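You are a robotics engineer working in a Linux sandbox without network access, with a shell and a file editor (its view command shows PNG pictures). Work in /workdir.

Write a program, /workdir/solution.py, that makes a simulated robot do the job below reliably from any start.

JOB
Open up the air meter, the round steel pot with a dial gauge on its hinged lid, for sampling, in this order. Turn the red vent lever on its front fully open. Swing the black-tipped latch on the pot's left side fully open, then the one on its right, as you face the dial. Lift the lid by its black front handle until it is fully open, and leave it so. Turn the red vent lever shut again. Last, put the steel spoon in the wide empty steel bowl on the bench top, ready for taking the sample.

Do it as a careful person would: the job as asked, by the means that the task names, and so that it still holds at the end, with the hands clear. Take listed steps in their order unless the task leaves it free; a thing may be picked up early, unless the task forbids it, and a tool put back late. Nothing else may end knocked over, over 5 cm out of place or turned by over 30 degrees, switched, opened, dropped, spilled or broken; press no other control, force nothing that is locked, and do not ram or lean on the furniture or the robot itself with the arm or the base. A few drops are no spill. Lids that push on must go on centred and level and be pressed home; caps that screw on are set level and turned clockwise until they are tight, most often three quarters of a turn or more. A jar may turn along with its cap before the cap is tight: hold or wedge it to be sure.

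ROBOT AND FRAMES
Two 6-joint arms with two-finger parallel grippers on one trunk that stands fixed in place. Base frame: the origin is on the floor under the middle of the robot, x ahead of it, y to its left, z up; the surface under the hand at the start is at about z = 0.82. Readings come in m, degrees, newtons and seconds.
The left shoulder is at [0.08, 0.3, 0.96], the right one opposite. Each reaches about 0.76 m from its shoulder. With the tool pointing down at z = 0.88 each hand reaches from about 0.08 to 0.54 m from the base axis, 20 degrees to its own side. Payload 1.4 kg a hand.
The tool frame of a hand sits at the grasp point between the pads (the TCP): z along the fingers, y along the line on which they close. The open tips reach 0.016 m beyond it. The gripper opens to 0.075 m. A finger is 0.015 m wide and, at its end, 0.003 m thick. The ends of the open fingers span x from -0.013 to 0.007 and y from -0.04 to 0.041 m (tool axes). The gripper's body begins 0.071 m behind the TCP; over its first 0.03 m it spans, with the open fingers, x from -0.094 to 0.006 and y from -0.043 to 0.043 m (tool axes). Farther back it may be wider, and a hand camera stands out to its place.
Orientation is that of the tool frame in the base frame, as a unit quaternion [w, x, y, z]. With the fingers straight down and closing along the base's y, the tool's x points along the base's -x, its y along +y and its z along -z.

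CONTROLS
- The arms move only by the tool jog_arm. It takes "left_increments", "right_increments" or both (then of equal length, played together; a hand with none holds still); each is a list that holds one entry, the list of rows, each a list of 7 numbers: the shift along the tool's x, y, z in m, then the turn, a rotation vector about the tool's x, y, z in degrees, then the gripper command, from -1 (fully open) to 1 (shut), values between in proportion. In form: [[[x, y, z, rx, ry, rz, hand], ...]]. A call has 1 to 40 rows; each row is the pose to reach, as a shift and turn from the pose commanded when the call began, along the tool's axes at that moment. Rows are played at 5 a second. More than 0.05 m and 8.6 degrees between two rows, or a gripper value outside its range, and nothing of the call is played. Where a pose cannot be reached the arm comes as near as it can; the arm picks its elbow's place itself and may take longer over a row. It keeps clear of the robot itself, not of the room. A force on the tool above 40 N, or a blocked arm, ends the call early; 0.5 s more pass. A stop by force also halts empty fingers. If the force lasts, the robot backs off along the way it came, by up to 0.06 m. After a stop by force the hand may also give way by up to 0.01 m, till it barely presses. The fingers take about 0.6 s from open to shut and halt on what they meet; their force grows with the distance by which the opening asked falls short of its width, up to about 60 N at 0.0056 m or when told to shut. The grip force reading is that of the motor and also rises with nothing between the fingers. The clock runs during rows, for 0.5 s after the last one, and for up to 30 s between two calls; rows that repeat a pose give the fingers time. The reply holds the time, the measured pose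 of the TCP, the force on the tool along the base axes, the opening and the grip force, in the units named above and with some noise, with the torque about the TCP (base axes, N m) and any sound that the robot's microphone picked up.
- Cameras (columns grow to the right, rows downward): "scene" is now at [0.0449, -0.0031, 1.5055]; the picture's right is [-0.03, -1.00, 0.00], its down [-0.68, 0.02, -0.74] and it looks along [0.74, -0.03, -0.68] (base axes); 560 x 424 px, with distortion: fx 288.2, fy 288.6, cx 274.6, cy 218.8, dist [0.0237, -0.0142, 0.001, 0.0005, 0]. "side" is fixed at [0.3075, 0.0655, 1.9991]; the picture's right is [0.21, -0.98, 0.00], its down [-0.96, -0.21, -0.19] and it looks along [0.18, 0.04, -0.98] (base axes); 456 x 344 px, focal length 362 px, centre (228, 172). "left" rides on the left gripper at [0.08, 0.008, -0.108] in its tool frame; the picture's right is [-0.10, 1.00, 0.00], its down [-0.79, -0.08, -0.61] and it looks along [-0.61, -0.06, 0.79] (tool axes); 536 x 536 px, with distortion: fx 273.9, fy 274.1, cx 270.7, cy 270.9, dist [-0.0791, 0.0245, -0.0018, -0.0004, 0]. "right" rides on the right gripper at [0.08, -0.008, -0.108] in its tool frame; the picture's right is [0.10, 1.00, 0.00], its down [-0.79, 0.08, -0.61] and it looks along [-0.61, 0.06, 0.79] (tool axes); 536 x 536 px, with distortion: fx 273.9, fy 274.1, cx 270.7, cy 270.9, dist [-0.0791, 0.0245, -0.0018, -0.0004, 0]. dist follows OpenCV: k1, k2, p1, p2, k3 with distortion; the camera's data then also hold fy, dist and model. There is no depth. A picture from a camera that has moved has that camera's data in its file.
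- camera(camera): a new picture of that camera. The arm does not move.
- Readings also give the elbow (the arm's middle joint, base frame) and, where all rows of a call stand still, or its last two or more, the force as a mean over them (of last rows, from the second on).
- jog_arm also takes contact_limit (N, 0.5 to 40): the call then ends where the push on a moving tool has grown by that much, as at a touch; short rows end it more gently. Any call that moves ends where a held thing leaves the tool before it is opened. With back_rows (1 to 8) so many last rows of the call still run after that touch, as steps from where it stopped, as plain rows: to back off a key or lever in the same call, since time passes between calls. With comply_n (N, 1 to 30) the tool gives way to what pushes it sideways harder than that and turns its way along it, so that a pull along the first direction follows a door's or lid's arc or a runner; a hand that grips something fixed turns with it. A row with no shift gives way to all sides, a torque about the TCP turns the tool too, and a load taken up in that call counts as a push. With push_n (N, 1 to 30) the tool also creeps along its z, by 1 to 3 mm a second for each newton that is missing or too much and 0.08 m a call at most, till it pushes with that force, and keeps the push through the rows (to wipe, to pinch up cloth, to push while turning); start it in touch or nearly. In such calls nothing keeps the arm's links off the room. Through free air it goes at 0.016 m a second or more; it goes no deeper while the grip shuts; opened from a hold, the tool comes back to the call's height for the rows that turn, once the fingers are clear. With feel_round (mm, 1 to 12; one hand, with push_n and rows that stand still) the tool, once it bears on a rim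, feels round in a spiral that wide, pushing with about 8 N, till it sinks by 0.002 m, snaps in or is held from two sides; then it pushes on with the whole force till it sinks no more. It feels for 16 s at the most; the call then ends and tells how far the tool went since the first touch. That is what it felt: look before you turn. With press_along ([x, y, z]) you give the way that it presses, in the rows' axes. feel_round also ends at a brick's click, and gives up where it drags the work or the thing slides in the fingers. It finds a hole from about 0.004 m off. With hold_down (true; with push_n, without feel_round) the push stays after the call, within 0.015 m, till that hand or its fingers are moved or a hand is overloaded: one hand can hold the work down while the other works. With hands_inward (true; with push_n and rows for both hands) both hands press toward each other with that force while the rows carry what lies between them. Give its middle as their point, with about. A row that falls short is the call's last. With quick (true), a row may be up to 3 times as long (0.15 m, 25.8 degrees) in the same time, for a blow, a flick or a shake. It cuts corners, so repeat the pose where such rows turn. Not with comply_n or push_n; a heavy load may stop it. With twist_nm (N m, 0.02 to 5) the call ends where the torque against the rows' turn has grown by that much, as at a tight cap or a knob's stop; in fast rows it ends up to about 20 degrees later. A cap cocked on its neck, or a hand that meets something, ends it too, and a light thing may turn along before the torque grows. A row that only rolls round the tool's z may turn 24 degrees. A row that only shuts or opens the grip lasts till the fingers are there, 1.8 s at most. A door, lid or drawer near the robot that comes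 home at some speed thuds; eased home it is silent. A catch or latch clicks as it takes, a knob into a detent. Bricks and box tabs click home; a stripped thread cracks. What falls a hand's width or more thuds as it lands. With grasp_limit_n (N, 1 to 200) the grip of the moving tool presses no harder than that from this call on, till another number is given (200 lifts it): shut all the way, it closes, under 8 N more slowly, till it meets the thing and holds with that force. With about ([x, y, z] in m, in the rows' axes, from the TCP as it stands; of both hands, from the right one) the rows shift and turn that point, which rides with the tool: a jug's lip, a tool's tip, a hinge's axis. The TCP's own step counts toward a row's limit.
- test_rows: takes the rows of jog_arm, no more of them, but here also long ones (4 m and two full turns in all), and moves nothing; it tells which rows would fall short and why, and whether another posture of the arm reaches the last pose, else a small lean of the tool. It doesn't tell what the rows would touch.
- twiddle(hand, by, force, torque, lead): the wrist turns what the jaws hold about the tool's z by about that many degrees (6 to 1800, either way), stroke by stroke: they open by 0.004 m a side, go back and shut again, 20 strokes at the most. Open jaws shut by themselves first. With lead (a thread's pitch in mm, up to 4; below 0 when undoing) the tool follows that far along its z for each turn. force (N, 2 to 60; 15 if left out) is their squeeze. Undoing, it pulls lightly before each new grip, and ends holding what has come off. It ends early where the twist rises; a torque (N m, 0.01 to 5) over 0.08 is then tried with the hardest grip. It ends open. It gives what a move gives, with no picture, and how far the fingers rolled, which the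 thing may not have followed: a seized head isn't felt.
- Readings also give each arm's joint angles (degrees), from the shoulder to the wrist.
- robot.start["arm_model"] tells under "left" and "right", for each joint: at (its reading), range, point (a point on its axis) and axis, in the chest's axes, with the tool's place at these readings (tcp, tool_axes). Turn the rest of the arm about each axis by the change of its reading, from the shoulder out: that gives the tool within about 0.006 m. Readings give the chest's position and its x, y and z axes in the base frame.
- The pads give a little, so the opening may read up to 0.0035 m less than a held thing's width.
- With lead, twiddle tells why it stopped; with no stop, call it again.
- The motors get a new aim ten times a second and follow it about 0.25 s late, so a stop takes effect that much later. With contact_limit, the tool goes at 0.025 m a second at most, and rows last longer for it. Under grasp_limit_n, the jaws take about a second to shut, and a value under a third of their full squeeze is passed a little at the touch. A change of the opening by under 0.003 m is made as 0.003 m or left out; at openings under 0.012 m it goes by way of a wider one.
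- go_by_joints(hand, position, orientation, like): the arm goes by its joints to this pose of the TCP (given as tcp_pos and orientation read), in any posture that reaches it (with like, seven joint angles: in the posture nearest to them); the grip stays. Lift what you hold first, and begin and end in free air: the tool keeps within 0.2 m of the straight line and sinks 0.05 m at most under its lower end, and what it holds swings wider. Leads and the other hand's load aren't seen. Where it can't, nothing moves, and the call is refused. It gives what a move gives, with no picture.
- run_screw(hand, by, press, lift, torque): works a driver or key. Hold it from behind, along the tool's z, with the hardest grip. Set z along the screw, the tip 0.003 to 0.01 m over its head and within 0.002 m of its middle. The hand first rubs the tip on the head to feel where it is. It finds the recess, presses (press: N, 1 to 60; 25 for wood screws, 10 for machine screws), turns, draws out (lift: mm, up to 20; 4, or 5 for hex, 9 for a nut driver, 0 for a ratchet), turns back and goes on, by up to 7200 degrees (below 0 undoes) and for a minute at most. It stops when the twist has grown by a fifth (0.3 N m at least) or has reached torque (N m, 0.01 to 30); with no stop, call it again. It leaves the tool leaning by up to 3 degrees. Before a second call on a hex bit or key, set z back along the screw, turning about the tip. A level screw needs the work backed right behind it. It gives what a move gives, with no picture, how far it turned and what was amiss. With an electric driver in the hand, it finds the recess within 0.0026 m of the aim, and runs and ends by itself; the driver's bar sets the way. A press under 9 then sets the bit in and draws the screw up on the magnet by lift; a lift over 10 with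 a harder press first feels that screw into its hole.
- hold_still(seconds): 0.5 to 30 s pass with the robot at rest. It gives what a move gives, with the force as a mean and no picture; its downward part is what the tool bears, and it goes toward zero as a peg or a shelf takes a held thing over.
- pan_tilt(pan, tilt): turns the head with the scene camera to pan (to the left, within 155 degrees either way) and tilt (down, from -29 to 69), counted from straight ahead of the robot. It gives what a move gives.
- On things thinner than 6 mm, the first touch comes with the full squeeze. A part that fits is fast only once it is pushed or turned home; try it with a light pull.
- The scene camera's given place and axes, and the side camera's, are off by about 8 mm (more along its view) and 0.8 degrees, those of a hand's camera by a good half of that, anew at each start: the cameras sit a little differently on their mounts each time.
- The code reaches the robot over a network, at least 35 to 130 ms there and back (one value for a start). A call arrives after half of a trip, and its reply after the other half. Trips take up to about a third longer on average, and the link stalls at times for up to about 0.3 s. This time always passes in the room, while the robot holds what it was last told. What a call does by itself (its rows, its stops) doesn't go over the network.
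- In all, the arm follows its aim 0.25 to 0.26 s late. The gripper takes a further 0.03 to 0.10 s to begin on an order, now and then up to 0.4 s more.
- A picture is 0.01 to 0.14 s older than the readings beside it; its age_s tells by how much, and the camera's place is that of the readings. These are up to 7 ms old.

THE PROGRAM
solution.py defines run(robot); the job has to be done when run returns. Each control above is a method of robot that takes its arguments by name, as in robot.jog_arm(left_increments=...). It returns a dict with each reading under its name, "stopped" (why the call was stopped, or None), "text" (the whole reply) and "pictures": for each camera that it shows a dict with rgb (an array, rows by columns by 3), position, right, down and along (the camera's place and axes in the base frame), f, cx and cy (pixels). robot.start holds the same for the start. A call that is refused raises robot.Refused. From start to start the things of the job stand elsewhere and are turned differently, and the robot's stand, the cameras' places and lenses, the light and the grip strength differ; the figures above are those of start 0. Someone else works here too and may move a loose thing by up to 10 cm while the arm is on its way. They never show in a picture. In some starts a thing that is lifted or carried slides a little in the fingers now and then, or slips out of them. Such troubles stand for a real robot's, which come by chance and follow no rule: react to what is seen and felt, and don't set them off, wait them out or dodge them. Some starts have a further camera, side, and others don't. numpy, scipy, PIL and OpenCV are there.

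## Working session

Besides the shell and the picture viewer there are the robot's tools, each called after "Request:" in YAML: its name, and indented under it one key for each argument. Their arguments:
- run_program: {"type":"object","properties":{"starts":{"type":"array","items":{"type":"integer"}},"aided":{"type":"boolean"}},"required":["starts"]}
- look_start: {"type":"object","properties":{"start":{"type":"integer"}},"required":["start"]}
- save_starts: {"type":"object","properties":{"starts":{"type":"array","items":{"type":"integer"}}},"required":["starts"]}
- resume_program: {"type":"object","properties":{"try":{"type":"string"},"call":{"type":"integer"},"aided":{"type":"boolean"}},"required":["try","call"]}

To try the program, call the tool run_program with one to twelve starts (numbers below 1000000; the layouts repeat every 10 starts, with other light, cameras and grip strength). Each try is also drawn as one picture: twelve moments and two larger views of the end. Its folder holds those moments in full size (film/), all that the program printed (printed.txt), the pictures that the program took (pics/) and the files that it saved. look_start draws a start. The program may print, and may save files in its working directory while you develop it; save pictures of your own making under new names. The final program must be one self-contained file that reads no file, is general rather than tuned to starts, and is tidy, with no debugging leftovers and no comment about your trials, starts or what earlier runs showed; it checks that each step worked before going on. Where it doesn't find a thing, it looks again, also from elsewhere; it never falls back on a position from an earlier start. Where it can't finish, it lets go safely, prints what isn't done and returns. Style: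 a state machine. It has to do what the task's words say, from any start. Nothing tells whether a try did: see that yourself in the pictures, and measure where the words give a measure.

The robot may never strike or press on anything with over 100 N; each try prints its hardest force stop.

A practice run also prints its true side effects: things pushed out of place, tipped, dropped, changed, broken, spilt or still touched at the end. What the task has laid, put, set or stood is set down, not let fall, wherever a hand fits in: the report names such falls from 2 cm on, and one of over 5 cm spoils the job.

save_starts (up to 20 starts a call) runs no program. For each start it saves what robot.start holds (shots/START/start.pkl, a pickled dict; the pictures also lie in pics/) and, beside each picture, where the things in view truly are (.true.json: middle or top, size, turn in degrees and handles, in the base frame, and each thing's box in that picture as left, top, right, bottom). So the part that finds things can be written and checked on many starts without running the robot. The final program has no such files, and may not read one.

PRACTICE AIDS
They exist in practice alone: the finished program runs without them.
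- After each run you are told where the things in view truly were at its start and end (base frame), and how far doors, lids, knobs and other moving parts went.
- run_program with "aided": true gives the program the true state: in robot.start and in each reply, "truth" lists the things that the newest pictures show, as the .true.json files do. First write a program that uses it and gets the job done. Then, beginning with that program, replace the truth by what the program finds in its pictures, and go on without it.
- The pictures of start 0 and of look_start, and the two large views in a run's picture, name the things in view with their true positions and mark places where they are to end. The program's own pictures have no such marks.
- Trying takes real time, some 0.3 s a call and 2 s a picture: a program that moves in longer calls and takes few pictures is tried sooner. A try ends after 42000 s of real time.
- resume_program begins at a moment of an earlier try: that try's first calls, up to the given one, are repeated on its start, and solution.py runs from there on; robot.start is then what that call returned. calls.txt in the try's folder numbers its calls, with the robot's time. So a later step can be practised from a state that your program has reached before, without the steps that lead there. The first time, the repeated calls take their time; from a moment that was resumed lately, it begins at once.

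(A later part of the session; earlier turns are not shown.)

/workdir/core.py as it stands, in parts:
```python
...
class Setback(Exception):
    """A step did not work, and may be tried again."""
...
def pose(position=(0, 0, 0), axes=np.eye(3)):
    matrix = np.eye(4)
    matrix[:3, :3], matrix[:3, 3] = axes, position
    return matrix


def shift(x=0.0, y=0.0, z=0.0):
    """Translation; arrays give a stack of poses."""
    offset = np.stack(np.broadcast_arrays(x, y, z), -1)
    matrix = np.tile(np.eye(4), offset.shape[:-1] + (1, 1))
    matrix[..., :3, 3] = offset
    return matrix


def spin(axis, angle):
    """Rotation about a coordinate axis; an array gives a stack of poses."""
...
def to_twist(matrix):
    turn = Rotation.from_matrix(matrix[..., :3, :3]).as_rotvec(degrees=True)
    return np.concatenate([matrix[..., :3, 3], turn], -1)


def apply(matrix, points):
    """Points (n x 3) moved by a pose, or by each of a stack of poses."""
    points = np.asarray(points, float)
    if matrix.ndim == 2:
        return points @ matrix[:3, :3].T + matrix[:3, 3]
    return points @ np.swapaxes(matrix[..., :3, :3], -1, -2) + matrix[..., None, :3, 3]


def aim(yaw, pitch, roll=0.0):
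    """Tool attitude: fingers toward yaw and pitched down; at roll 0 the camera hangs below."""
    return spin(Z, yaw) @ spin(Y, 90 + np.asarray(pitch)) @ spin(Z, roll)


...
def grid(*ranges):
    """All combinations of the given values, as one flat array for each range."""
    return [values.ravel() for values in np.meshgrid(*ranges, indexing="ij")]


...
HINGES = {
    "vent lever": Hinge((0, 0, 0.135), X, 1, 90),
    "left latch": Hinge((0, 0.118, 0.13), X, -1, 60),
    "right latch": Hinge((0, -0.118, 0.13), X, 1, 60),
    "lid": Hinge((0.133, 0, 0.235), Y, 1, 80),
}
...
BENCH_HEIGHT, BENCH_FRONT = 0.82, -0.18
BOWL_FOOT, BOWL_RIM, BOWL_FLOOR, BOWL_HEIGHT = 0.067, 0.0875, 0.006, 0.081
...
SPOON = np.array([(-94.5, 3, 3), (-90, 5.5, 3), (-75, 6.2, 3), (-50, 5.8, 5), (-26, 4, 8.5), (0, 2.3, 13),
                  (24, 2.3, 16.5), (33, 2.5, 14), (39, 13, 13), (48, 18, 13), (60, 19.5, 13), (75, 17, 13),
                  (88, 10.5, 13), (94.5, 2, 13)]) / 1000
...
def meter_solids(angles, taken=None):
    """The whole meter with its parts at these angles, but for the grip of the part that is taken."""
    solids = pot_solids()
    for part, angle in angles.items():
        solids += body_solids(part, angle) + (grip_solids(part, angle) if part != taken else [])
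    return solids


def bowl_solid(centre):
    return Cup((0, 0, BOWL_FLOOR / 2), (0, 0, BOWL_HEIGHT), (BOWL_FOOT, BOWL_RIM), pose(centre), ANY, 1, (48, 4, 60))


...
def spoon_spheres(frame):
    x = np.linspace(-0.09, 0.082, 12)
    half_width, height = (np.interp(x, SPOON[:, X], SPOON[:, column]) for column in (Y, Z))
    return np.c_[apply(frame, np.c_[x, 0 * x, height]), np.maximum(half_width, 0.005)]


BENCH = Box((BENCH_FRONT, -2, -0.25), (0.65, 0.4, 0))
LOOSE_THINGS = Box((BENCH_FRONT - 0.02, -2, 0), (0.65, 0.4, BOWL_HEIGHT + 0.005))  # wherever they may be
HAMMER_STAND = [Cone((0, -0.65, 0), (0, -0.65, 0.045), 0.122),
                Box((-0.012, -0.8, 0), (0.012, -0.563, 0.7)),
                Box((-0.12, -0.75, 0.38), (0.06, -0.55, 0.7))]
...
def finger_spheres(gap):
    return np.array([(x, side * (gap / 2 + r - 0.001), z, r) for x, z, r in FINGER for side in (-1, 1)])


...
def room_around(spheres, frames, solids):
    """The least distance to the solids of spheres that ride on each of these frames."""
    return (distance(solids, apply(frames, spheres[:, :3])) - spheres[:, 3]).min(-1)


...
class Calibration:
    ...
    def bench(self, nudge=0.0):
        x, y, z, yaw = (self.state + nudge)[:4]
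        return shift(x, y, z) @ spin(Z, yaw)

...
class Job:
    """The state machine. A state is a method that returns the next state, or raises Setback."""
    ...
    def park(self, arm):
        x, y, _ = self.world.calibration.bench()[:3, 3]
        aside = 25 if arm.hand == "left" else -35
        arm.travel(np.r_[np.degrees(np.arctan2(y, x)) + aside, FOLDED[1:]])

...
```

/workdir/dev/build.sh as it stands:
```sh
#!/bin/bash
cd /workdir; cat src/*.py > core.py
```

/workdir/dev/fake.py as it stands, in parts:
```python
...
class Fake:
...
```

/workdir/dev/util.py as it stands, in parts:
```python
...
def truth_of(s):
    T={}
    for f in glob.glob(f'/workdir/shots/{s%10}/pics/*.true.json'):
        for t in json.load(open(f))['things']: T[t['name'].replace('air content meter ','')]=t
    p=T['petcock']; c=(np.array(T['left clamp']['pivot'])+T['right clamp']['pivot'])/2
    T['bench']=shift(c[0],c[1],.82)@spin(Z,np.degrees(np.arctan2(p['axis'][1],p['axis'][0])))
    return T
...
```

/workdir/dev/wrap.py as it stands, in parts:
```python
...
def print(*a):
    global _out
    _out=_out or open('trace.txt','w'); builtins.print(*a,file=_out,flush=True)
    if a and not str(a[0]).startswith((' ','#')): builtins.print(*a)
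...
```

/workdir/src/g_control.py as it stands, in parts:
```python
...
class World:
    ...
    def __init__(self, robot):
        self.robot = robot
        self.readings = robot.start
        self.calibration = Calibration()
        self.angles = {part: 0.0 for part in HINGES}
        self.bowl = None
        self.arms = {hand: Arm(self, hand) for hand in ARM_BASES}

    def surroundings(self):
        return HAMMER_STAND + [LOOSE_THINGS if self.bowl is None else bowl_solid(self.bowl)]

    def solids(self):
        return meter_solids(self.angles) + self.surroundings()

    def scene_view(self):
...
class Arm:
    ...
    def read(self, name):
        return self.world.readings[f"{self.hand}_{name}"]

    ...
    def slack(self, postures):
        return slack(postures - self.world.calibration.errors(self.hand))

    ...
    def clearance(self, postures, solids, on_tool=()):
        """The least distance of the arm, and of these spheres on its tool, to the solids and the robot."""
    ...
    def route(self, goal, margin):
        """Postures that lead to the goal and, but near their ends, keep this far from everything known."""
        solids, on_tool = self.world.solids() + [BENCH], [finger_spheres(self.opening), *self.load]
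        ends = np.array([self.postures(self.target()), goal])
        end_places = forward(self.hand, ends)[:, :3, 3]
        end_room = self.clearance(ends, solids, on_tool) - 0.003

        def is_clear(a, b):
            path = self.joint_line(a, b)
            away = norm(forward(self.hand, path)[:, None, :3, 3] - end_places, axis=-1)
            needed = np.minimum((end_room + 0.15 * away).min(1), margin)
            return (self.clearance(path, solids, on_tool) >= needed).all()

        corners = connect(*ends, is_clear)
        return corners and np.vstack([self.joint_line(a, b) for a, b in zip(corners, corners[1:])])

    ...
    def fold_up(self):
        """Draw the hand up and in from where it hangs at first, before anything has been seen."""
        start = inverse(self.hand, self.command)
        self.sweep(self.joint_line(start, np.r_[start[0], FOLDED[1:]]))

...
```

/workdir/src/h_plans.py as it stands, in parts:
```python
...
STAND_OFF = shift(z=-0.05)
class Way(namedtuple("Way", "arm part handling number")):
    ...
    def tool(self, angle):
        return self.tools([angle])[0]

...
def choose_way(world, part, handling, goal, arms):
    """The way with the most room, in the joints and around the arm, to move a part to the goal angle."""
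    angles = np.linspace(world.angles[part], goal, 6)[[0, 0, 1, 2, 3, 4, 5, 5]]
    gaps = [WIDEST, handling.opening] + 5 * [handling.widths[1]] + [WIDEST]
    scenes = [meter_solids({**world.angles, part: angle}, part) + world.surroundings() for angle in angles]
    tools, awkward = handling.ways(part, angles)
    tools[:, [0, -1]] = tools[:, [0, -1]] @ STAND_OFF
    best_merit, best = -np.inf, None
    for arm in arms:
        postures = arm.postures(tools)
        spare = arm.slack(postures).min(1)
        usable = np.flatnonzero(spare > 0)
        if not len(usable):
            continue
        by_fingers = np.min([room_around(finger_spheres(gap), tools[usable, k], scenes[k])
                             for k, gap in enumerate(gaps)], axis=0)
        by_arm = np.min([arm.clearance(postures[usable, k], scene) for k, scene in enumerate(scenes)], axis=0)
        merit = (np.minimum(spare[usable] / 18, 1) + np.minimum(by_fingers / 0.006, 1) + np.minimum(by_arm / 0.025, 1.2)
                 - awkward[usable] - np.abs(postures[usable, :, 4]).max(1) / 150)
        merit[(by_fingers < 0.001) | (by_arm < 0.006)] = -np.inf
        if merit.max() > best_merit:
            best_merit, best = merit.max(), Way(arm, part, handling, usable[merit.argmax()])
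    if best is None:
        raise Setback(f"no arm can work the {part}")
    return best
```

```bash
cd /workdir && cat > src/i_spoon.py <<'E'
# ---------------------------------------------------------------- ways to take and lay the spoon

SPOON_OPENING, RELEASE_OPENING = 0.036, 0.022
SPOON_WIDTHS = (0.002, 0.016)
CARRY_HEIGHT = BOWL_HEIGHT + 0.02


def spoon_grips():
    """Tool poses in the spoon's frame, with the fingertips down on the bench, and how awkward each is."""
    along, lean, tilt, flip = grid((-0.06, -0.035, -0.02, -0.005, 0.012), range(-30, 31, 10), range(-45, 46, 9), (0, 180))
    on_handle = shift(along, 0, np.interp(along, SPOON[:, X], SPOON[:, Z]))
    grips = on_handle @ spin(X, lean) @ spin(Y, tilt) @ aim(flip, 90) @ shift(0.002)
    above_bench = room_around(finger_spheres(0.006), grips, [BENCH])
    awkward = ((along + 0.02) / 0.055) ** 2 + (lean / 35) ** 2 + (tilt / 70) ** 2
    return grips @ shift(z=-above_bench / grips[:, Z, Z]), awkward


def spoon_rests():
    """Poses of the spoon in the bowl, one end on its floor and the other over its rim, and how awkward each is."""
    bearing, roll, steeper = grid(range(0, 360, 15), (-20, 0, 20), (0, 8))
    head_down = shift(0.048, 0, BOWL_FLOOR) @ spin(Y, 31 + steeper) @ spin(X, roll) @ shift(-0.085, 0, -0.005)
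    handle_down = shift(0.055, 0, BOWL_FLOOR) @ spin(Y, 28 + steeper) @ spin(X, roll) @ spin(Z, 180) @ shift(0.0945)
    awkward = (roll / 35) ** 2 + steeper / 20
    return np.vstack(spin(Z, bearing) @ [head_down, handle_down]), np.r_[awkward, awkward + 1.5]


def way_down(tools, heights):
    """For each pose on the bench, those behind it on the fingers' line that are so much higher."""
    return tools[..., None, :, :] @ shift(z=np.divide(heights, tools[..., Z, Z, None]))


def ease(arm, tools, solids, near_things):
    """How much room (up to 3) the joints, the arm and the spheres near things have along each row of poses."""
    postures = arm.postures(tools)
    spare = arm.slack(postures).min(1)
    usable = np.flatnonzero(spare > 0)
    by_arm = arm.clearance(postures[usable], solids + [BENCH]).min(1)
    by_fingers = room_around(near_things, tools[usable], solids).min(1)
    merit = np.full(len(tools), -np.inf)
    merit[usable] = np.where((by_arm < 0.006) | (by_fingers < 0.003), -np.inf,
                             np.minimum(spare[usable] / 18, 1) + np.minimum(by_arm / 0.025, 1)
                             + np.minimum(by_fingers / 0.012, 1) - np.abs(postures[usable, :, 4]).max(1) / 150)
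    return merit


def best_release(world, arm, grip):
    """The best pose in which a tool with this grip on the spoon can leave it in the bowl, and its merit."""
    rests, awkward = spoon_rests()
    tools = pose(world.bowl) @ rests @ grip
    path = np.stack([shift(z=CARRY_HEIGHT) @ tools, tools, tools @ STAND_OFF], 1)
    merit = ease(arm, path, world.solids(bowl_solid(world.bowl)), finger_spheres(RELEASE_OPENING)) - awkward
    return tools[merit.argmax()], merit.max()


def choose_grip(world, arms):
    """The arm and its grip with the most room, both where the spoon lies and in the bowl."""
    grips, awkward = spoon_grips()
    solids = world.solids(bowl_solid(world.bowl))
    paths = way_down(world.spoon @ grips, np.linspace(0, CARRY_HEIGHT, 4))
    lifted = room_around(spoon_spheres(np.eye(4)), paths[:, 1:] @ inv(grips)[:, None], solids).min(1)
    awkward = awkward + np.maximum(1 - lifted / 0.01, 0)
    choices = []
    for arm in arms:
        merit = ease(arm, paths, solids, finger_spheres(SPOON_OPENING)) - awkward
        for k in np.argsort(-merit):
            if merit[k] + 3 <= max((choice[0] for choice in choices), default=-np.inf):
                break
            choices.append((merit[k] + best_release(world, arm, grips[k])[1], arm, grips[k]))
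    merit, arm, grip = max(choices, key=lambda choice: choice[0], default=(-np.inf, None, None))
    if merit == -np.inf:
        raise Setback("no arm can take the spoon to the bowl")
    return arm, grip


E
python - <<'E'
p='/workdir/src/g_control.py'; s=open(p).read()
s=s.replace('''        self.bowl = None
''','''        self.bowl = self.spoon = None
''')
s=s.replace('''    def surroundings(self):
        return HAMMER_STAND + [LOOSE_THINGS if self.bowl is None else bowl_solid(self.bowl)]

    def solids(self):
        return meter_solids(self.angles) + self.surroundings()
''','''    def solids(self, *further):
        return [*meter_solids(self.angles), *HAMMER_STAND, *further]
''')
s=s.replace("self.world.solids() + [BENCH]","self.world.solids(BENCH, LOOSE_THINGS)")
open(p,'w').write(s)
p='/workdir/src/h_plans.py'; s=open(p).read()
s=s.replace("scenes = [meter_solids({**world.angles, part: angle}, part) + world.surroundings() for angle in angles]","scenes = [[*meter_solids({**world.angles, part: angle}, part), *HAMMER_STAND, LOOSE_THINGS] for angle in angles]")
open(p,'w').write(s)
E
dev/build.sh; cd dev; cat > t_grip.py <<'E'
from fake import *
G=np.transpose(grid((-0.06, -0.035, -0.02, -0.005, 0.012), range(-30, 31, 10), range(-45, 46, 9), (0, 180)))
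def setup(s):
    r=Fake(s); job=Job(r); T=truth_of(s); B=T['bench']; w=job.world; w.calibration.state[:4]=(*B[:3,3],to_twist(B)[5]); B=inv(B)
    for a in job.arms: a.fold_up(); a.mount=a.mount._replace(score=1)
    w.angles=dict(zip(HINGES,(0,60,60,80)))
    for a in job.arms: job.park(a)
    sp=T['sampling spoon']; w.spoon=B@shift(*sp['centre'][:2],.82)@spin(Z,sp['yaw']); w.bowl=apply(B,[*T['weighing bowl']['centre'][:2],.82]); return job
def tell(job):
    w=job.world; t=time.time()
    try: arm,g=choose_grip(w,job.arms)
    except Setback as e: return None
    k=np.abs(spoon_grips()[0]-g).sum((1,2)).argmin(); tool,m=best_release(w,arm,g); sol=w.solids(bowl_solid(w.bowl))
    m0=ease(arm,way_down((w.spoon@g)[None],np.linspace(0,CARRY_HEIGHT,4)),sol,finger_spheres(SPOON_OPENING))[0]
    return f"{arm.hand} {G[k]} {m0:.1f} {arm.postures(w.spoon@g).round()} | {'head' if (tool@inv(g))[2,0]<0 else 'HANDLE'} {m:.1f} {arm.postures(tool).round()} {time.time()-t:.1f}s"
if __name__=='__main__':
    for s in range(10): print(s,tell(setup(s)))
E
python t_grip.py | sed 's/\. / /g; s/  */ /g'
```

```text
0 right [ -0.035 10 0 180 ] 2.7 [ 31 44 78 49 3 -105.] | head 3.0 [ 4 39 75 34 4 -22.] 0.7s
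1 right [ 0.012 -20 0 180 ] 2.7 [21 44 80 36 -1 92.] | head 2.8 [ -2 17 116 11 -5 36.] 1.0s
2 right [ -0.035 0 -18 0 ] 3.0 [19 37 88 37 -3 8.] | head 2.6 [-7 40 75 47 14 93.] 0.8s
3 None
4 None
5 right [ -0.005 -10 -9 180 ] 2.7 [ 7 39 89 49 13 58.] | head 3.0 [-16 34 85 38 -2 25.] 1.1s
6 right [ 0.012 10 9 180 ] 3.0 [ 40 50 66 51 -3 -37.] | head 2.8 [ 11 21 112 6 3 -16.] 1.1s
7 right [ -0.02 10 -18 0 ] 2.9 [ 27 41 83 40 -12 64.] | head 2.7 [-5 28 93 50 13 90.] 1.1s
8 right [ 0.012 10 0 180 ] 3.0 [ 20 41 83 49 -7 -44.] | head 2.8 [-11 22 106 19 4 -22.] 0.7s
9 right [ -0.035 -10 -9 0 ] 2.5 [ 28 32 96 38 2 -56.] | head 2.7 [ 8 30 93 50 -23 -87.] 1.3s
```

```bash
cd /workdir/dev && cat > d8.py <<'E'
from t_grip import *
for s in (3,4):
    job=setup(s); w=job.world; grips,aw=spoon_grips(); sol=w.solids(bowl_solid(w.bowl)); B=w.calibration.bench()
    print(s,'spoon',w.spoon[:2,3],'bowl',w.bowl,[norm((apply(B,w.bowl)-ARM_BASES[h])[:2]).round(3) for h in ARM_BASES],[norm((apply(B,w.spoon[:3,3])-ARM_BASES[h])[:2]).round(3) for h in ARM_BASES])
    arm=job.arms[0]; P=way_down(w.spoon@grips,np.linspace(0,CARRY_HEIGHT,4)); q=arm.postures(P); sl=arm.slack(q).min(1); cl=arm.clearance(q,sol+[BENCH]).min(1); fi=room_around(finger_spheres(SPOON_OPENING),P,sol).min(1)
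    rests,aw=spoon_rests()
    for k in np.flatnonzero((sl>0)&np.isin(G[:,1],(-20,0,20))&np.isin(G[:,0],(-.035,-.005,.012))):
        tools=pose(w.bowl)@rests@grips[k]; path=np.stack([shift(z=CARRY_HEIGHT)@tools,tools,tools@STAND_OFF],1); qq=arm.postures(path); s2=arm.slack(qq)
        print(G[k],'slack %.0f arm %.0f fing %.0f'%(sl[k],cl[k]*1000,fi[k]*1000),'| rel',s2.max(0).round(),(s2.min(1)>0).sum(),'%.1f'%best_release(w,arm,grips[k])[1])
E
python d8.py | sed 's/\. / /g; s/  */ /g'
```

```text
3 spoon [-0.045 -0.182] bowl [-0.093 -0.445 0 ] [np.float64(0.705), np.float64(0.911)] [np.float64(0.588), np.float64(0.971)]
[ -0.035 -20 45 180 ] slack 15 arm 5 fing 14 | rel [31 34 48.] 17 -inf
[ -0.035 0 36 180 ] slack 7 arm -16 fing -12 | rel [ 2 19 43.] 2 -inf
[ -0.035 0 45 180 ] slack 32 arm -9 fing 2 | rel [19 26 48.] 11 -inf
[ -0.035 20 36 180 ] slack 29 arm -30 fing -26 | rel [25 32 48.] 10 -inf
[ -0.035 20 45 180 ] slack 45 arm -17 fing -13 | rel [31 34 48.] 18 -inf
[ -0.005 -20 45 180 ] slack 29 arm 16 fing 19 | rel [39 38 49.] 29 -inf
[ -0.005 0 36 180 ] slack 25 arm -2 fing 5 | rel [21 30 51.] 11 -inf
[ -0.005 0 45 180 ] slack 42 arm 16 fing 5 | rel [32 36 50.] 27 -inf
[ -0.005 20 27 180 ] slack 22 arm -30 fing -28 | rel [25 34 54.] 7 -inf
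[ -0.005 20 36 180 ] slack 41 arm -19 fing -13 | rel [34 38 52.] 17 -inf
[ -0.005 20 45 180 ] slack 54 arm -8 fing -3 | rel [39 38 50.] 29 -inf
[ 0.012 -20 36 180 ] slack 12 arm 20 fing 20 | rel [39 42 54.] 24 -inf
[ 0.012 -20 45 180 ] slack 35 arm 21 fing 26 | rel [43 41 52.] 32 -inf
[ 0.012 0 27 180 ] slack 9 arm -4 fing -1 | rel [13 27 47.] 6 -inf
[ 0.012 0 36 180 ] slack 32 arm 13 fing 7 | rel [29 36 54.] 18 -inf
[ 0.012 0 45 180 ] slack 48 arm 21 fing 15 | rel [38 41 52.] 30 -inf
[ 0.012 20 18 180 ] slack 3 arm -33 fing -29 | rel [17 29 50.] 3 -inf
[ 0.012 20 27 180 ] slack 30 arm -23 fing -20 | rel [30 38 55.] 11 -inf
[ 0.012 20 36 180 ] slack 47 arm -9 fing -5 | rel [38 41 54.] 23 -inf
[ 0.012 20 45 180 ] slack 59 arm -2 fing 3 | rel [43 41 52.] 31 -inf
4 spoon [-0.079 -0.258] bowl [-0.045 -0.447 0 ] [np.float64(0.741), np.float64(0.96)] [np.float64(0.595), np.float64(0.926)]
[ -0.035 0 45 180 ] slack 16 arm 18 fing 27 | rel [-1 -1 34.] 0 -inf
[ -0.035 20 27 180 ] slack 11 arm 7 fing 2 | rel [-1 -1 31.] 0 -inf
[ -0.035 20 36 180 ] slack 31 arm 20 fing 23 | rel [-1 7 38.] 0 -inf
[ -0.035 20 45 180 ] slack 43 arm 19 fing 30 | rel [ 7 11 40.] 2 -inf
[ -0.005 0 36 180 ] slack 5 arm 44 fing 36 | rel [-1 4 36.] 0 -inf
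[ -0.005 0 45 180 ] slack 26 arm 32 fing 48 | rel [ 8 14 42.] 5 -inf
[ -0.005 20 18 180 ] slack 1 arm 18 fing 12 | rel [-1 -1 28.] 0 -inf
[ -0.005 20 27 180 ] slack 26 arm 29 fing 29 | rel [-1 10 39.] 0 -inf
[ -0.005 20 36 180 ] slack 40 arm 44 fing 39 | rel [12 18 44.] 3 -inf
[ -0.005 20 45 180 ] slack 50 arm 33 fing 50 | rel [19 20 43.] 9 -inf
[ 0.012 0 36 180 ] slack 14 arm 55 fing 49 | rel [ 1 14 41.] 3 -inf
[ 0.012 0 45 180 ] slack 31 arm 43 fing 61 | rel [18 22 46.] 10 -inf
[ 0.012 20 18 180 ] slack 13 arm 31 fing 27 | rel [-1 1 33.] 0 -inf
[ 0.012 20 27 180 ] slack 32 arm 43 fing 44 | rel [ 6 17 43.] 1 -inf
[ 0.012 20 36 180 ] slack 44 arm 55 fing 51 | rel [19 23 46.] 6 -inf
[ 0.012 20 45 180 ] slack 54 arm 44 fing 63 | rel [25 25 46.] 14 -inf
```

```bash
cd /workdir/dev && cat > d8.py <<'E'
from t_grip import *
bearing, roll, steeper = grid(range(0, 360, 15), range(-90,91,15), (0, 8, 16))
def rests_():
    head_down = shift(0.056, 0, BOWL_FLOOR+.003+.006*np.abs(np.sin(np.radians(roll)))) @ spin(Y, 31 + steeper) @ spin(X, roll) @ shift(-0.0945, 0, -0.013)
    handle_down = shift(0.055, 0, BOWL_FLOOR+.003) @ spin(Y, 28 + steeper) @ spin(X, roll) @ spin(Z, 180) @ shift(0.0945,0,-.003)
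    return np.vstack(spin(Z, bearing) @ [head_down, handle_down])
RP=np.c_[np.tile(np.c_[bearing,roll,steeper],(2,1)),np.repeat([0,1],len(roll))]
for s in (3,4):
    job=setup(s); w=job.world; grips,aw=spoon_grips(); sol=w.solids(bowl_solid(w.bowl)); B=w.calibration.bench()
    arm=job.arms[0]; P=way_down(w.spoon@grips,np.linspace(0,CARRY_HEIGHT,4)); m0=ease(arm,P,sol,finger_spheres(SPOON_OPENING))
    rests=rests_()
    for k in np.flatnonzero(m0>1):
        tools=pose(w.bowl)@rests@grips[k]; path=np.stack([shift(z=CARRY_HEIGHT)@tools,tools,tools@STAND_OFF],1)
        m=ease(arm,path,sol,finger_spheres(RELEASE_OPENING)); o=''
        for hd in (0,1):
            mm=np.where(RP[:,3]==hd,m-(RP[:,1]/60)**2-RP[:,2]/20,-np.inf); j=mm.argmax()
            if mm[j]>-9: q=arm.postures(path[j]); o+=f' | {RP[j]} {m[j]:.1f} {q[1].round()} a{arm.clearance(q,sol+[BENCH]).min()*1000:.0f} f{room_around(finger_spheres(RELEASE_OPENING),path[j],sol).min()*1000:.0f}'
        if o: print(s,G[k],'%.1f'%m0[k],o)
E
python d8.py | sed 's/\. / /g; s/  */ /g'
```

```text
(no output)
```

```bash
cd /workdir/dev && cat >> d8.py <<'E'
    print((m0>1).sum()); k=m0.argmax(); print(G[k])
    tools=pose(w.bowl)@rests@grips[k]; path=np.stack([shift(z=CARRY_HEIGHT)@tools,tools,tools@STAND_OFF],1); q=arm.postures(path); u=np.flatnonzero(arm.slack(q).min(1)>0)
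    a=arm.clearance(q[u],sol+[BENCH]); f=room_around(finger_spheres(RELEASE_OPENING),path[u],sol)
    for j in np.argsort(-np.minimum(a.min(1),f.min(1)))[:5]: print(RP[u[j]],a[j]*1000,f[j]*1000,q[u[j],1].round())
E
python d8.py | sed 's/\. / /g; s/  */ /g'
```

```text
16
[ 0.012 0 45 180 ]
[255 75 16 1] [96.629 14.493 63.303] [84.112 -3.243 21.078] [ -5 58 60 11 5 113.]
[ 15 -75 16 1] [96.629 14.493 63.303] [84.112 -3.243 21.078] [ 1 57 62 10 -1 -117.]
[255 75 0 1] [76.315 8.546 56.911] [66.75 -3.872 -3.745] [ -2 55 77 -12 -6 105.]
[270 75 0 1] [76.315 8.546 56.911] [66.75 -3.872 -3.745] [ -7 56 74 -10 12 95.]
[ 0 -75 0 1] [76.315 8.546 56.911] [66.75 -3.872 -3.745] [ 2 56 75 -11 -7 -97.]
49
[ -0.02 30 36 180 ]
[105 -60 16 0] [25.089 -2.083 2.47 ] [88.711 22.148 6.505] [ 1 72 48 -28 -7 20.]
[180 0 16 0] [19.307 -8.526 3.217] [99.826 18.23 2.278] [ -2 74 46 -27 23 -21.]
[165 0 16 0] [19.307 -8.526 -3.892] [95.849 18.23 2.278] [ 2 73 48 -28 4 -20.]
[ 0 -60 8 1] [40.471 -9.941 24.006] [31.211 -9.993 -3.619] [ 9 75 47 -11 -22 -112.]
[ 90 -75 8 0] [ 25.18 -10.791 5.613] [81.505 18.514 -4.869] [ -0 75 44 -25 -10 34.]
```

```bash
cd /workdir/dev && cat > d8.py <<'E'
from t_grip import *
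bearing, roll, steeper, rad = grid(range(0, 360, 15), range(-90,91,15), (0, 8, 16),(.055,.035))
def rests_():
    s=steeper+np.degrees(np.arctan2(.075,rad+.0875))
    head_down = shift(rad, 0, BOWL_FLOOR+.003+.006*np.abs(np.sin(np.radians(roll)))) @ spin(Y, s+3) @ spin(X, roll) @ shift(-0.0945, 0, -0.013)
    handle_down = shift(rad, 0, BOWL_FLOOR+.003) @ spin(Y, s) @ spin(X, roll) @ spin(Z, 180) @ shift(0.0945,0,-.003)
    return np.vstack(spin(Z, bearing) @ [head_down, handle_down])
RP=np.c_[np.tile(np.c_[bearing,roll,steeper,rad*1000],(2,1)),np.repeat([0,1],len(roll))]
G=np.transpose(grid((-0.06, -0.035,0.02), range(-30, 31, 15), (-45,-30,0,30,45), (0, 180)))
along,lean,tilt,flip=G.T
grips = shift(along, 0, np.interp(along, SPOON[:, X], SPOON[:, Z])) @ spin(X, lean) @ spin(Y, tilt) @ aim(flip, 90) @ shift(0.002)
grips=grips @ shift(z=-room_around(finger_spheres(0.006), grips, [BENCH]) / grips[:, Z, Z])
for s in (3,4):
    job=setup(s); w=job.world; sol=w.solids(bowl_solid(w.bowl)); B=w.calibration.bench()
    arm=job.arms[0]; P=way_down(w.spoon@grips,np.linspace(0,CARRY_HEIGHT,4)); m0=ease(arm,P,sol,finger_spheres(SPOON_OPENING))
    rests=rests_(); res=[]; sol=sol[-4:]
    for k in range(len(G)):
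        tools=pose(w.bowl)@rests@grips[k]; path=np.stack([shift(z=CARRY_HEIGHT)@tools,tools,tools@STAND_OFF],1)
        m=ease(arm,path,sol,finger_spheres(.014)); o=''
        mm=m-(RP[:,1]/100)**2-RP[:,2]/20-(55-RP[:,3])/40; j=mm.argmax()
        if mm[j]>-9: q=arm.postures(path[j]); res.append((mm[j],m0[k],f'{G[k]} pick {m0[k]:.1f} | {RP[j]} {m[j]:.1f} {q[1].round()} a{arm.clearance(q,sol+[BENCH]).min()*1000:.0f} f{room_around(finger_spheres(.014),path[j],sol).min()*1000:.0f}'))
    res.sort(reverse=True)
    for r in res[:7]+[r for r in res if r[1]>0][:5]: print(s,r[2])
E
python d8.py | sed 's/\. / /g; s/  */ /g'
```

```text
3 [ -0.06 -30 -45 180 ] pick -inf | [ 0 -30 0 55 0.] 3.0 [-11 41 76 15 1 85.] a99 f25
3 [ -0.06 30 -45 180 ] pick -inf | [270 30 0 55 0.] 3.0 [ 6 39 79 14 3 -88.] a99 f25
3 [ -0.06 -15 -45 180 ] pick -inf | [ 0 -45 0 55 0.] 3.0 [-11 43 74 16 1 85.] a92 f19
3 [ -0.06 15 -45 180 ] pick -inf | [270 45 0 55 0.] 3.0 [ 6 41 76 14 3 -88.] a92 f19
3 [ 0.02 30 45 0 ] pick -inf | [ 0 -30 0 55 1.] 2.8 [-8 48 71 11 -0 89.] a52 f9
3 [ 0.02 -30 45 0 ] pick -inf | [270 30 0 55 1.] 2.7 [ 2 47 72 11 4 -92.] a52 f9
3 [ -0.06 0 -45 180 ] pick -inf | [270 60 0 55 0.] 3.0 [ 6 43 74 15 3 -88.] a86 f16
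3 [ 0.02 -30 45 180 ] pick 2.6 | [255 45 16 35 1.] 1.8 [ -4 56 60 15 6 116.] a28 f8
3 [ 0.02 -15 45 180 ] pick 2.7 | [255 60 16 35 1.] 1.7 [ -4 55 62 14 6 116.] a29 f8
3 [ 0.02 0 45 180 ] pick 2.8 | [255 75 16 35 1.] 1.6 [ -4 55 63 13 6 117.] a28 f6
3 [ 0.02 15 45 180 ] pick 2.3 | [255 90 16 35 1.] 1.3 [ -4 54 64 12 6 117.] a29 f3
4 [ -0.06 -30 -45 180 ] pick -inf | [ 0 -45 0 55 0.] 3.0 [-8 44 79 -1 -0 76.] a97 f23
4 [ -0.06 30 -45 180 ] pick -inf | [270 45 0 55 0.] 3.0 [ 10 45 78 -1 -1 -75.] a97 f23
4 [ -0.06 -15 -45 180 ] pick -inf | [ 0 -60 0 55 0.] 3.0 [-8 46 75 -0 -0 76.] a90 f17
4 [ -0.06 15 -45 180 ] pick -inf | [270 60 0 55 0.] 3.0 [ 10 47 74 0 -1 -75.] a90 f17
4 [ -0.06 0 -45 180 ] pick -inf | [ 0 -75 0 55 0.] 3.0 [-8 48 73 1 -0 76.] a84 f14
4 [ -0.035 30 -45 180 ] pick -inf | [270 45 0 35 0.] 3.0 [ 8 47 72 5 1 -74.] a87 f13
4 [ -0.035 -30 -45 180 ] pick -inf | [ 0 -45 0 35 0.] 3.0 [-6 47 73 4 -3 75.] a87 f13
```

```bash
cd /workdir/dev && python - <<'E'
s=open('d8.py').read()
s=s.replace("(-45,-30,0,30,45), (0, 180)))","(-45,-36,-27,-15,0,15,27,36,45), (0, 180)))")
s=s.replace("grips=grips @ shift(z=-room_around(finger_spheres(0.006), grips, [BENCH]) / grips[:, Z, Z])","""grips=grips @ shift(z=-room_around(finger_spheres(0.006)[:4], grips, [BENCH]) / grips[:, Z, Z])
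ok=room_around(finger_spheres(0.006)[14:], grips, [BENCH])>.002; G=G[ok]; grips=grips[ok]""")
s=s.replace("res[:7]+","res[:9]+")
open('d8.py','w').write(s)
E
python d8.py | sed 's/\. / /g; s/  */ /g'
```

```text
3 [ -0.06 -30 -15 180 ] pick -inf | [ 30 -45 8 55 0.] 3.0 [-10 53 70 -12 -2 55.] a30 f18
3 [ -0.06 -30 -27 180 ] pick -inf | [ 15 -45 8 55 0.] 2.9 [-9 49 71 -2 -7 62.] a51 f18
3 [ -0.06 30 -15 180 ] pick -inf | [240 45 8 55 0.] 2.9 [ 5 51 73 -13 7 -56.] a30 f18
3 [ -0.035 -30 -27 180 ] pick -inf | [ 15 -45 8 55 0.] 2.9 [-6 52 68 -3 -9 63.] a30 f14
3 [ -0.06 30 -27 180 ] pick -inf | [255 45 8 55 0.] 2.9 [ 4 48 73 -2 11 -64.] a51 f18
3 [ -0.035 30 -27 180 ] pick -inf | [255 45 8 55 0.] 2.9 [ 1 52 69 -3 13 -65.] a30 f14
3 [ -0.06 -15 -15 180 ] pick -inf | [ 30 -60 8 55 0.] 3.0 [-10 53 68 -11 -2 55.] a29 f20
3 [ -0.06 30 -45 0 ] pick -inf | [270 45 8 55 0.] 2.8 [ -5 47 74 6 14 102.] a52 f20
3 [ -0.06 30 -36 0 ] pick -inf | [270 45 8 55 0.] 2.8 [ -7 51 71 4 25 100.] a39 f15
3 [ 0.02 -30 45 180 ] pick 2.6 | [255 45 16 35 1.] 1.8 [ -4 56 60 15 6 116.] a28 f8
3 [ 0.02 -15 45 180 ] pick 2.7 | [255 60 16 35 1.] 1.7 [ -4 55 62 14 6 116.] a29 f8
3 [ 0.02 0 45 180 ] pick 2.8 | [255 75 16 35 1.] 1.6 [ -4 55 63 13 6 117.] a28 f6
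3 [ 0.02 15 45 180 ] pick 2.3 | [255 90 16 35 1.] 1.3 [ -4 54 64 12 6 117.] a29 f3
4 [ -0.06 30 -27 180 ] pick -inf | [255 60 8 55 0.] 3.0 [ 9 56 67 -16 -0 -54.] a48 f19
4 [ -0.06 -30 -27 180 ] pick -inf | [ 15 -60 8 55 0.] 3.0 [ -7 56 68 -17 -2 55.] a48 f19
4 [ -0.06 -30 -15 180 ] pick -inf | [ 30 -60 8 55 0.] 3.0 [ -8 62 63 -25 5 51.] a32 f15
4 [ -0.06 30 -15 180 ] pick -inf | [240 60 8 55 0.] 2.9 [ 10 63 61 -25 -7 -51.] a32 f15
4 [ -0.06 -30 -45 0 ] pick -inf | [ 0 -45 0 35 0.] 2.9 [ 1 50 72 2 -9 -102.] a60 f13
4 [ -0.06 30 -45 0 ] pick -inf | [270 45 0 35 0.] 2.8 [ 2 50 72 2 7 103.] a60 f13
4 [ -0.06 15 -27 180 ] pick -inf | [255 75 8 55 0.] 3.0 [ 9 57 65 -15 -0 -54.] a45 f22
4 [ -0.06 -15 -27 180 ] pick -inf | [ 15 -75 8 55 0.] 3.0 [ -6 56 66 -16 -2 55.] a45 f22
4 [ -0.06 -30 -36 0 ] pick -inf | [ 0 -45 0 35 0.] 2.7 [ 3 54 69 -0 -20 -100.] a45 f11
```

```bash
cd /workdir && cat > src/i_spoon.py <<'E'
# ---------------------------------------------------------------- ways to take and lay the spoon

# place: where on the bench the spoon is to be put down for a better grip; None if it goes to the bowl.
SpoonPlan = namedtuple("SpoonPlan", "merit arm grip place")
NO_PLAN = SpoonPlan(-np.inf, None, None, None)
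SPOON_OPENING, RELEASE_OPENING = 0.034, 0.018
SPOON_WIDTHS = (0.002, 0.015)
CARRY_HEIGHT, TURN_HEIGHT = BOWL_HEIGHT + 0.02, 0.015


def spoon_grips():
    """Tool poses in the spoon's frame, with the fingertips down on the bench, and how awkward each is."""
    along, lean, tilt, flip = grid((-0.055, -0.035, -0.015, 0.012), (-40, -25, -12, 0, 12, 25, 40),
                                   (-45, -36, -27, -14, 0, 14, 27, 36, 45), (0, 180))
    half_width, height = (np.interp(along, SPOON[:, X], SPOON[:, column]) for column in (Y, Z))
    grips = shift(along, 0, height) @ spin(X, lean) @ spin(Y, tilt) @ aim(flip, 90) @ shift(0.002)
    fingers = finger_spheres(0.006)
    grips = grips @ shift(z=-room_around(fingers[fingers[:, Z] > 0], grips, [BENCH]) / grips[:, Z, Z])
    bite = height - (2 * half_width + 0.003) * np.abs(np.tan(np.radians(lean)))
    sound = (bite > 0.001) & (room_around(fingers[fingers[:, Z] < -0.02], grips, [BENCH]) > 0.002)
    awkward = ((along + 0.02) / 0.07) ** 2 + (lean / 50) ** 2 + (tilt / 80) ** 2 + np.maximum(1 - bite / 0.005, 0)
    return grips[sound], awkward[sound]


def spoon_rests():
    """Poses of the spoon with its head on the bowl's floor and its handle over the rim, and how awkward each is."""
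    bearing, roll, steeper, higher = grid(range(0, 360, 15), range(-75, 76, 15), (0, 8), (0, 0.015))
    tip_height = BOWL_FLOOR + 0.003 + 0.006 * np.abs(np.sin(np.radians(roll))) + higher
    at_tip = spin(Z, bearing) @ shift(0.056, 0, tip_height) @ spin(Y, 31 + steeper) @ spin(X, roll)
    return at_tip @ shift(-SPOON[-1, X], 0, -SPOON[-1, Z]), np.abs(roll) / 80 + steeper / 20 + higher / 0.01


def way_down(tools, heights=np.linspace(0, CARRY_HEIGHT, 4)):
    """For each tool pose, those behind it on the fingers' line that lie so much higher."""
    return tools[..., None, :, :] @ shift(z=np.divide(heights, tools[..., Z, Z, None]))


def ease(arm, paths, opening):
    """How much room (up to 3) the joints, the arm and the fingers have along each of these paths."""
    solids = arm.world.solids(bowl_solid(arm.world.bowl))
    postures = arm.postures(paths)
    spare = arm.slack(postures).min(-1)
    usable = spare > 0
    by_arm = arm.clearance(postures[usable], solids + [BENCH]).min(-1)
    by_fingers = room_around(finger_spheres(opening), paths[usable], solids).min(-1)
    merit = np.full(usable.shape, -np.inf)
    merit[usable] = np.where((by_arm < 0.006) | (by_fingers < 0.003), -np.inf,
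                             np.minimum(spare[usable] / 18, 1) + np.minimum(by_arm / 0.025, 1)
                             + np.minimum(by_fingers / 0.012, 1) - np.abs(postures[usable][..., 4]).max(-1) / 150)
    return merit


def best_release(arm, grip):
    """The best pose in which a tool with this grip on the spoon can leave it in the bowl, and its merit."""
    rests, awkward = spoon_rests()
    tools = pose(arm.world.bowl) @ rests @ grip
    paths = np.stack([shift(z=CARRY_HEIGHT) @ tools, tools, tools @ STAND_OFF], 1)
    merit = ease(arm, paths, RELEASE_OPENING) - awkward
    return tools[merit.argmax()], merit.max()


def taking_merit(arm, places, grips):
    """How well the spoon, at each of these places, can be taken up with each of these grips."""
    paths = way_down(places[..., None, :, :] @ grips)
    merit = ease(arm, paths, SPOON_OPENING)
    lifted = (paths @ inv(grips)[:, None])[merit > -np.inf, 1:]
    room = room_around(spoon_spheres(np.eye(4)), lifted, arm.world.solids(bowl_solid(arm.world.bowl))).min(-1)
    merit[merit > -np.inf] -= np.maximum(1 - room / 0.008, 0)
    return merit


def better(*plans):
    return max(plans, key=lambda plan: plan.merit)


def plan_directly(arm):
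    """The grip with the most room, both where the spoon lies and in the bowl."""
    grips, awkward = spoon_grips()
    taking = taking_merit(arm, arm.world.spoon, grips) - awkward
    plan = NO_PLAN
    for k in np.argsort(-taking)[:40]:
        if taking[k] + 2.7 > plan.merit:
            plan = better(plan, SpoonPlan(taking[k] + best_release(arm, grips[k])[1], arm, grips[k], None))
    return plan


def plan_turn(arm):
    """A grip to turn the spoon on the bench, to a place from where another grip gets it into the bowl."""
    grips, awkward = spoon_grips()
    taking = taking_merit(arm, arm.world.spoon, grips)
    if taking.max() == -np.inf:
        return NO_PLAN
    laying = np.array([best_release(arm, grip)[1] for grip in grips]) - awkward
    first, second = np.argsort(awkward - taking)[:40], np.argsort(-laying)[:16]

    steps = np.linspace(-0.06, 0.06, 5)
    x, y, turn = (np.outer(move, np.linspace(0, 1, 5)) for move in grid(steps, steps, range(-165, 166, 15)))
    moves = arm.world.spoon @ shift(x, y) @ spin(Z, turn)
    room = room_around(spoon_spheres(np.eye(4)), moves, arm.world.solids(bowl_solid(arm.world.bowl)))
    on_bench = apply(moves[:, -1], SPOON)[..., X].min(1) > BENCH_FRONT + 0.025
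    moves = moves[on_bench & (room.min(1) >= min(room[0, 0], 0.015))]
    afterwards = (taking_merit(arm, moves[:, -1], grips[second]) + laying[second]).max(1)

    plan = NO_PLAN
    for k in np.argsort(-afterwards):
        if afterwards[k] - 0.5 > plan.merit:
            tools = moves[k] @ grips[first, None]
            turning = ease(arm, np.concatenate([tools, way_down(tools[:, -1])], 1), SPOON_OPENING)
            merit = np.minimum(turning, taking[first]) - awkward[first] - 3.5 + afterwards[k]
            plan = better(plan, SpoonPlan(merit.max(), arm, grips[first[merit.argmax()]], moves[k, -1]))
    return plan


def plan_spoon(arms, may_turn):
    plan = better(*map(plan_directly, arms))
    if plan.merit < 2.5 and may_turn:
        plan = better(plan, *map(plan_turn, arms))
    if plan.merit == -np.inf:
        raise Setback("no arm can take the spoon to the bowl")
    return plan


E
dev/build.sh; cd dev; cat > t_grip.py <<'E'
from fake import *
def setup(s):
    r=Fake(s); job=Job(r); T=truth_of(s); B=T['bench']; w=job.world; w.calibration.state[:4]=(*B[:3,3],to_twist(B)[5]); B=inv(B)
    for a in job.arms: a.fold_up(); a.mount=a.mount._replace(score=1)
    w.angles=dict(zip(HINGES,(0,60,60,80)))
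    for a in job.arms: job.park(a)
    sp=T['sampling spoon']; w.spoon=B@shift(*sp['centre'][:2],.82)@spin(Z,sp['yaw']); w.bowl=apply(B,[*T['weighing bowl']['centre'][:2],.82]); return job
def gname(g):
    z=-g[:3,2]; p=g[:3,3]+z*(0.008-g[2,3])/z[2]
    return 's%.0f lean%.0f tilt%.0f f%d'%(p[0]*1000,np.degrees(np.arctan2(-z[1],z[2])),np.degrees(np.arcsin(z[0])),g[0,0]>0)
def tell(job,turns=2):
    w=job.world; t=time.time()
    try: m,arm,g,pl=plan_spoon(job.arms,turns>0)
    except Setback as e: return 'NONE'
    o=f"{m:.1f} {arm.hand[0]} {gname(g)} take {taking_merit(arm,w.spoon,g[None])[0]:.1f} {arm.postures(w.spoon@g).round()} {time.time()-t:.0f}s"
    if pl is None:
        tool,m=best_release(arm,g); R=tool@inv(g); return o+f" | {m:.1f} slope {np.degrees(np.arcsin(-R[2,0])):.0f} roll {np.degrees(np.arctan2(R[2,1],R[2,2])):.0f} h {R[2,3]*1000:.0f} {arm.postures(tool).round()}"
    o+=f" TURN {to_twist(inv(w.spoon)@pl)[5]:.0f} to {pl[:2,3]} {arm.postures(pl@g).round()}\n     "; w.spoon=pl; return o+tell(job,turns-1)
if __name__=='__main__':
    for s in map(int,sys.argv[1:]): print(s,tell(setup(s)))
E
python t_grip.py 0 1 2 3 4 5 6 7 8 9 | sed 's/\. / /g; s/  */ /g'
```

```text
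0 5.5 r s-12 lean12 tilt-14 f1 take 2.8 [ 33 42 85 38 -11 -103.] 0s | 2.8 slope 31 roll 15 h 48 [ 8 31 91 29 3 -55.]
1 4.9 r s14 lean-25 tilt0 f1 take 2.7 [21 40 89 26 -1 92.] 1s | 2.7 slope 31 roll -0 h 47 [ -4 16 118 6 1 34.]
2 5.4 r s-38 lean0 tilt-27 f0 take 3.0 [ 20 30 102 22 -4 8.] 0s | 2.6 slope 31 roll -30 h 51 [ -4 31 89 34 -5 -95.]
3 1.9 l s9 lean-12 tilt36 f1 take 2.4 [ 13 59 54 38 25 -17.] 7s | -0.1 slope 39 roll 15 h 75 [ -5 62 60 -16 17 -7.]
4 NONE
5 5.5 r s-13 lean-12 tilt0 f1 take 2.8 [ 9 33 96 40 6 60.] 1s | 2.8 slope 31 roll 0 h 47 [-16 28 94 25 -4 25.]
6 5.4 r s12 lean12 tilt14 f1 take 3.0 [ 40 45 76 41 -1 -38.] 1s | 2.7 slope 31 roll -0 h 47 [ 11 20 117 -3 2 -16.]
7 5.6 r s-37 lean12 tilt-14 f0 take 2.9 [27 39 85 39 -7 64.] 0s | 2.9 slope 31 roll 0 h 47 [-4 26 96 47 17 92.]
8 5.4 r s14 lean12 tilt0 f1 take 2.9 [ 20 39 86 47 -9 -43.] 0s | 2.7 slope 31 roll -0 h 47 [-10 23 106 18 2 -22.]
9 4.8 r s-37 lean0 tilt-14 f0 take 2.2 [ 24 37 87 49 12 -59.] 1s | 2.7 slope 31 roll 15 h 48 [ -4 24 100 42 17 94.]
```

```bash
cd /workdir/dev && cat > d9.py <<'E'
from t_grip import *
for s in (3,4):
    job=setup(s); arm=job.arms[0]; w=job.world
    grips, awkward = spoon_grips(); taking = taking_merit(arm, w.spoon, grips)
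    laying = np.array([best_release(arm, grip)[1] for grip in grips]) - awkward
    first, second = np.argsort(awkward - taking)[:40], np.argsort(-laying)[:30]; first=first[taking[first]>-9]
    print(len(grips),[(gname(grips[k]),laying[k].round(1).item()) for k in second[:30:2]])
    steps = np.linspace(-0.09, 0.09, 7); M=np.transpose(grid(steps, steps, range(-165, 181, 15)))
    x, y, turn = (np.outer(move, np.linspace(0, 1, 5)) for move in M.T)
    moves = w.spoon @ shift(x, y) @ spin(Z, turn)
    room = room_around(spoon_spheres(np.eye(4)), moves, w.solids(bowl_solid(w.bowl)))
    ok=(apply(moves[:, -1], SPOON)[..., X].min(1) > BENCH_FRONT + 0.015)& (room.min(1) >= min(room[0, 0], 0.015)); moves=moves[ok]; M=M[ok]
    A=taking_merit(arm, moves[:, -1], grips[second]) + laying[second]; after = A.max(1)
    T=taking_merit(arm, moves[:, -1], grips[first])-awkward[first]; t=T.max(1)
    for a in np.unique(M[:,2]):
        m=M[:,2]==a; k=np.flatnonzero(m)[(after+t)[m].argmax()]; print(a,m.sum(),'after %.1f put %.1f both %.1f'%(after[m].max(),t[m].max(),(after+t)[k]),*((moves[k,-1,:2,3],gname(grips[first[T[k].argmax()]]),gname(grips[second[A[k].argmax()]])) if (after+t)[k]>-9 else ()))
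E
python d9.py
```

```text
308 [('s-33 lean0 tilt-27 f1', 1.3), ('s-33 lean-12 tilt-14 f1', 1.2), ('s-33 lean-12 tilt-27 f1', 1.1), ('s-33 lean12 tilt-27 f1', 1.1), ('s-61 lean0 tilt-45 f0', 0.8), ('s-39 lean12 tilt-45 f0', 0.8), ('s-39 lean-12 tilt-45 f0', 0.7), ('s-60 lean0 tilt-36 f0', 0.7), ('s-33 lean25 tilt-14 f1', 0.6), ('s-33 lean-25 tilt-14 f1', 0.5), ('s-55 lean12 tilt-27 f1', 0.5), ('s-33 lean-25 tilt-27 f1', 0.4), ('s-33 lean0 tilt0 f1', 0.4), ('s-39 lean25 tilt-45 f0', 0.2), ('s-53 lean-12 tilt0 f1', 0.1)]
-165.0 1 after 3.6 put -inf both -inf
-150.0 2 after 3.0 put -inf both -inf
-135.0 6 after 3.4 put -inf both -inf
-120.0 7 after 3.4 put -inf both -inf
-105.0 9 after 3.1 put -inf both -inf
-90.0 16 after 2.7 put 2.2 both 4.3 [-0.134 -0.176] s9 lean-25 tilt36 f1 s-33 lean-25 tilt-14 f1
-75.0 15 after -inf put 2.3 both -inf
-60.0 18 after -inf put 2.5 both -inf
-45.0 17 after -inf put 2.5 both -inf
-30.0 19 after -inf put 2.6 both -inf
-15.0 19 after -inf put 2.5 both -inf
0.0 18 after -inf put 2.5 both -inf
15.0 19 after -inf put 2.4 both -inf
30.0 21 after -inf put 2.3 both -inf
45.0 18 after -inf put 2.3 both -inf
60.0 15 after -inf put -inf both -inf
75.0 11 after 3.0 put -inf both -inf
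90.0 11 after 3.4 put -inf both -inf
105.0 8 after 3.2 put -inf both -inf
120.0 6 after 3.5 put -inf both -inf
135.0 5 after 3.8 put -inf both -inf
150.0 2 after 3.8 put -inf both -inf
308 [('s-33 lean12 tilt-27 f1', 0.9), ('s-54 lean-12 tilt-14 f1', 0.5), ('s-55 lean12 tilt-27 f1', 0.4), ('s-54 lean0 tilt-14 f1', 0.2), ('s-33 lean25 tilt-27 f1', 0.1), ('s-54 lean0 tilt-27 f1', -0.2), ('s-33 lean-12 tilt-14 f1', -0.4), ('s-61 lean0 tilt-45 f0', -0.4), ('s-33 lean0 tilt-27 f1', -0.4), ('s-53 lean12 tilt0 f1', -0.5), ('s-33 lean0 tilt-14 f1', -0.6), ('s-33 lean25 tilt-14 f1', -0.9), ('s-60 lean-12 tilt-36 f0', -1.1), ('s-39 lean-12 tilt-45 f0', -1.1), ('s-38 lean12 tilt-36 f0', -1.1)]
-165.0 8 after 2.9 put -inf both -inf
-150.0 7 after 3.7 put -inf both -inf
-135.0 7 after 2.9 put -inf both -inf
-120.0 8 after 1.9 put -inf both -inf
-105.0 13 after 1.0 put 0.6 both -inf
-90.0 11 after -inf put 1.8 both -inf
-75.0 16 after -inf put 2.4 both -inf
-60.0 19 after -inf put 2.5 both -inf
-45.0 21 after -inf put 2.6 both -inf
-30.0 22 after -inf put 2.5 both -inf
-15.0 22 after -inf put 2.5 both -inf
0.0 20 after -inf put 2.4 both -inf
15.0 19 after -inf put 2.6 both -inf
30.0 16 after -inf put 2.5 both -inf
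45.0 14 after -inf put 2.4 both -inf
60.0 10 after 2.7 put 2.1 both 3.4 [-0.105 -0.292] s12 lean25 tilt14 f1 s-33 lean25 tilt-14 f1
75.0 16 after 3.1 put -inf both -inf
90.0 14 after 2.3 put -inf both -inf
105.0 11 after 2.4 put -inf both -inf
120.0 10 after 2.6 put -inf both -inf
135.0 12 after 2.6 put -inf both -inf
150.0 7 after 2.6 put -inf both -inf
165.0 7 after 2.5 put -inf both -inf
180.0 9 after 2.4 put -inf both -inf
```

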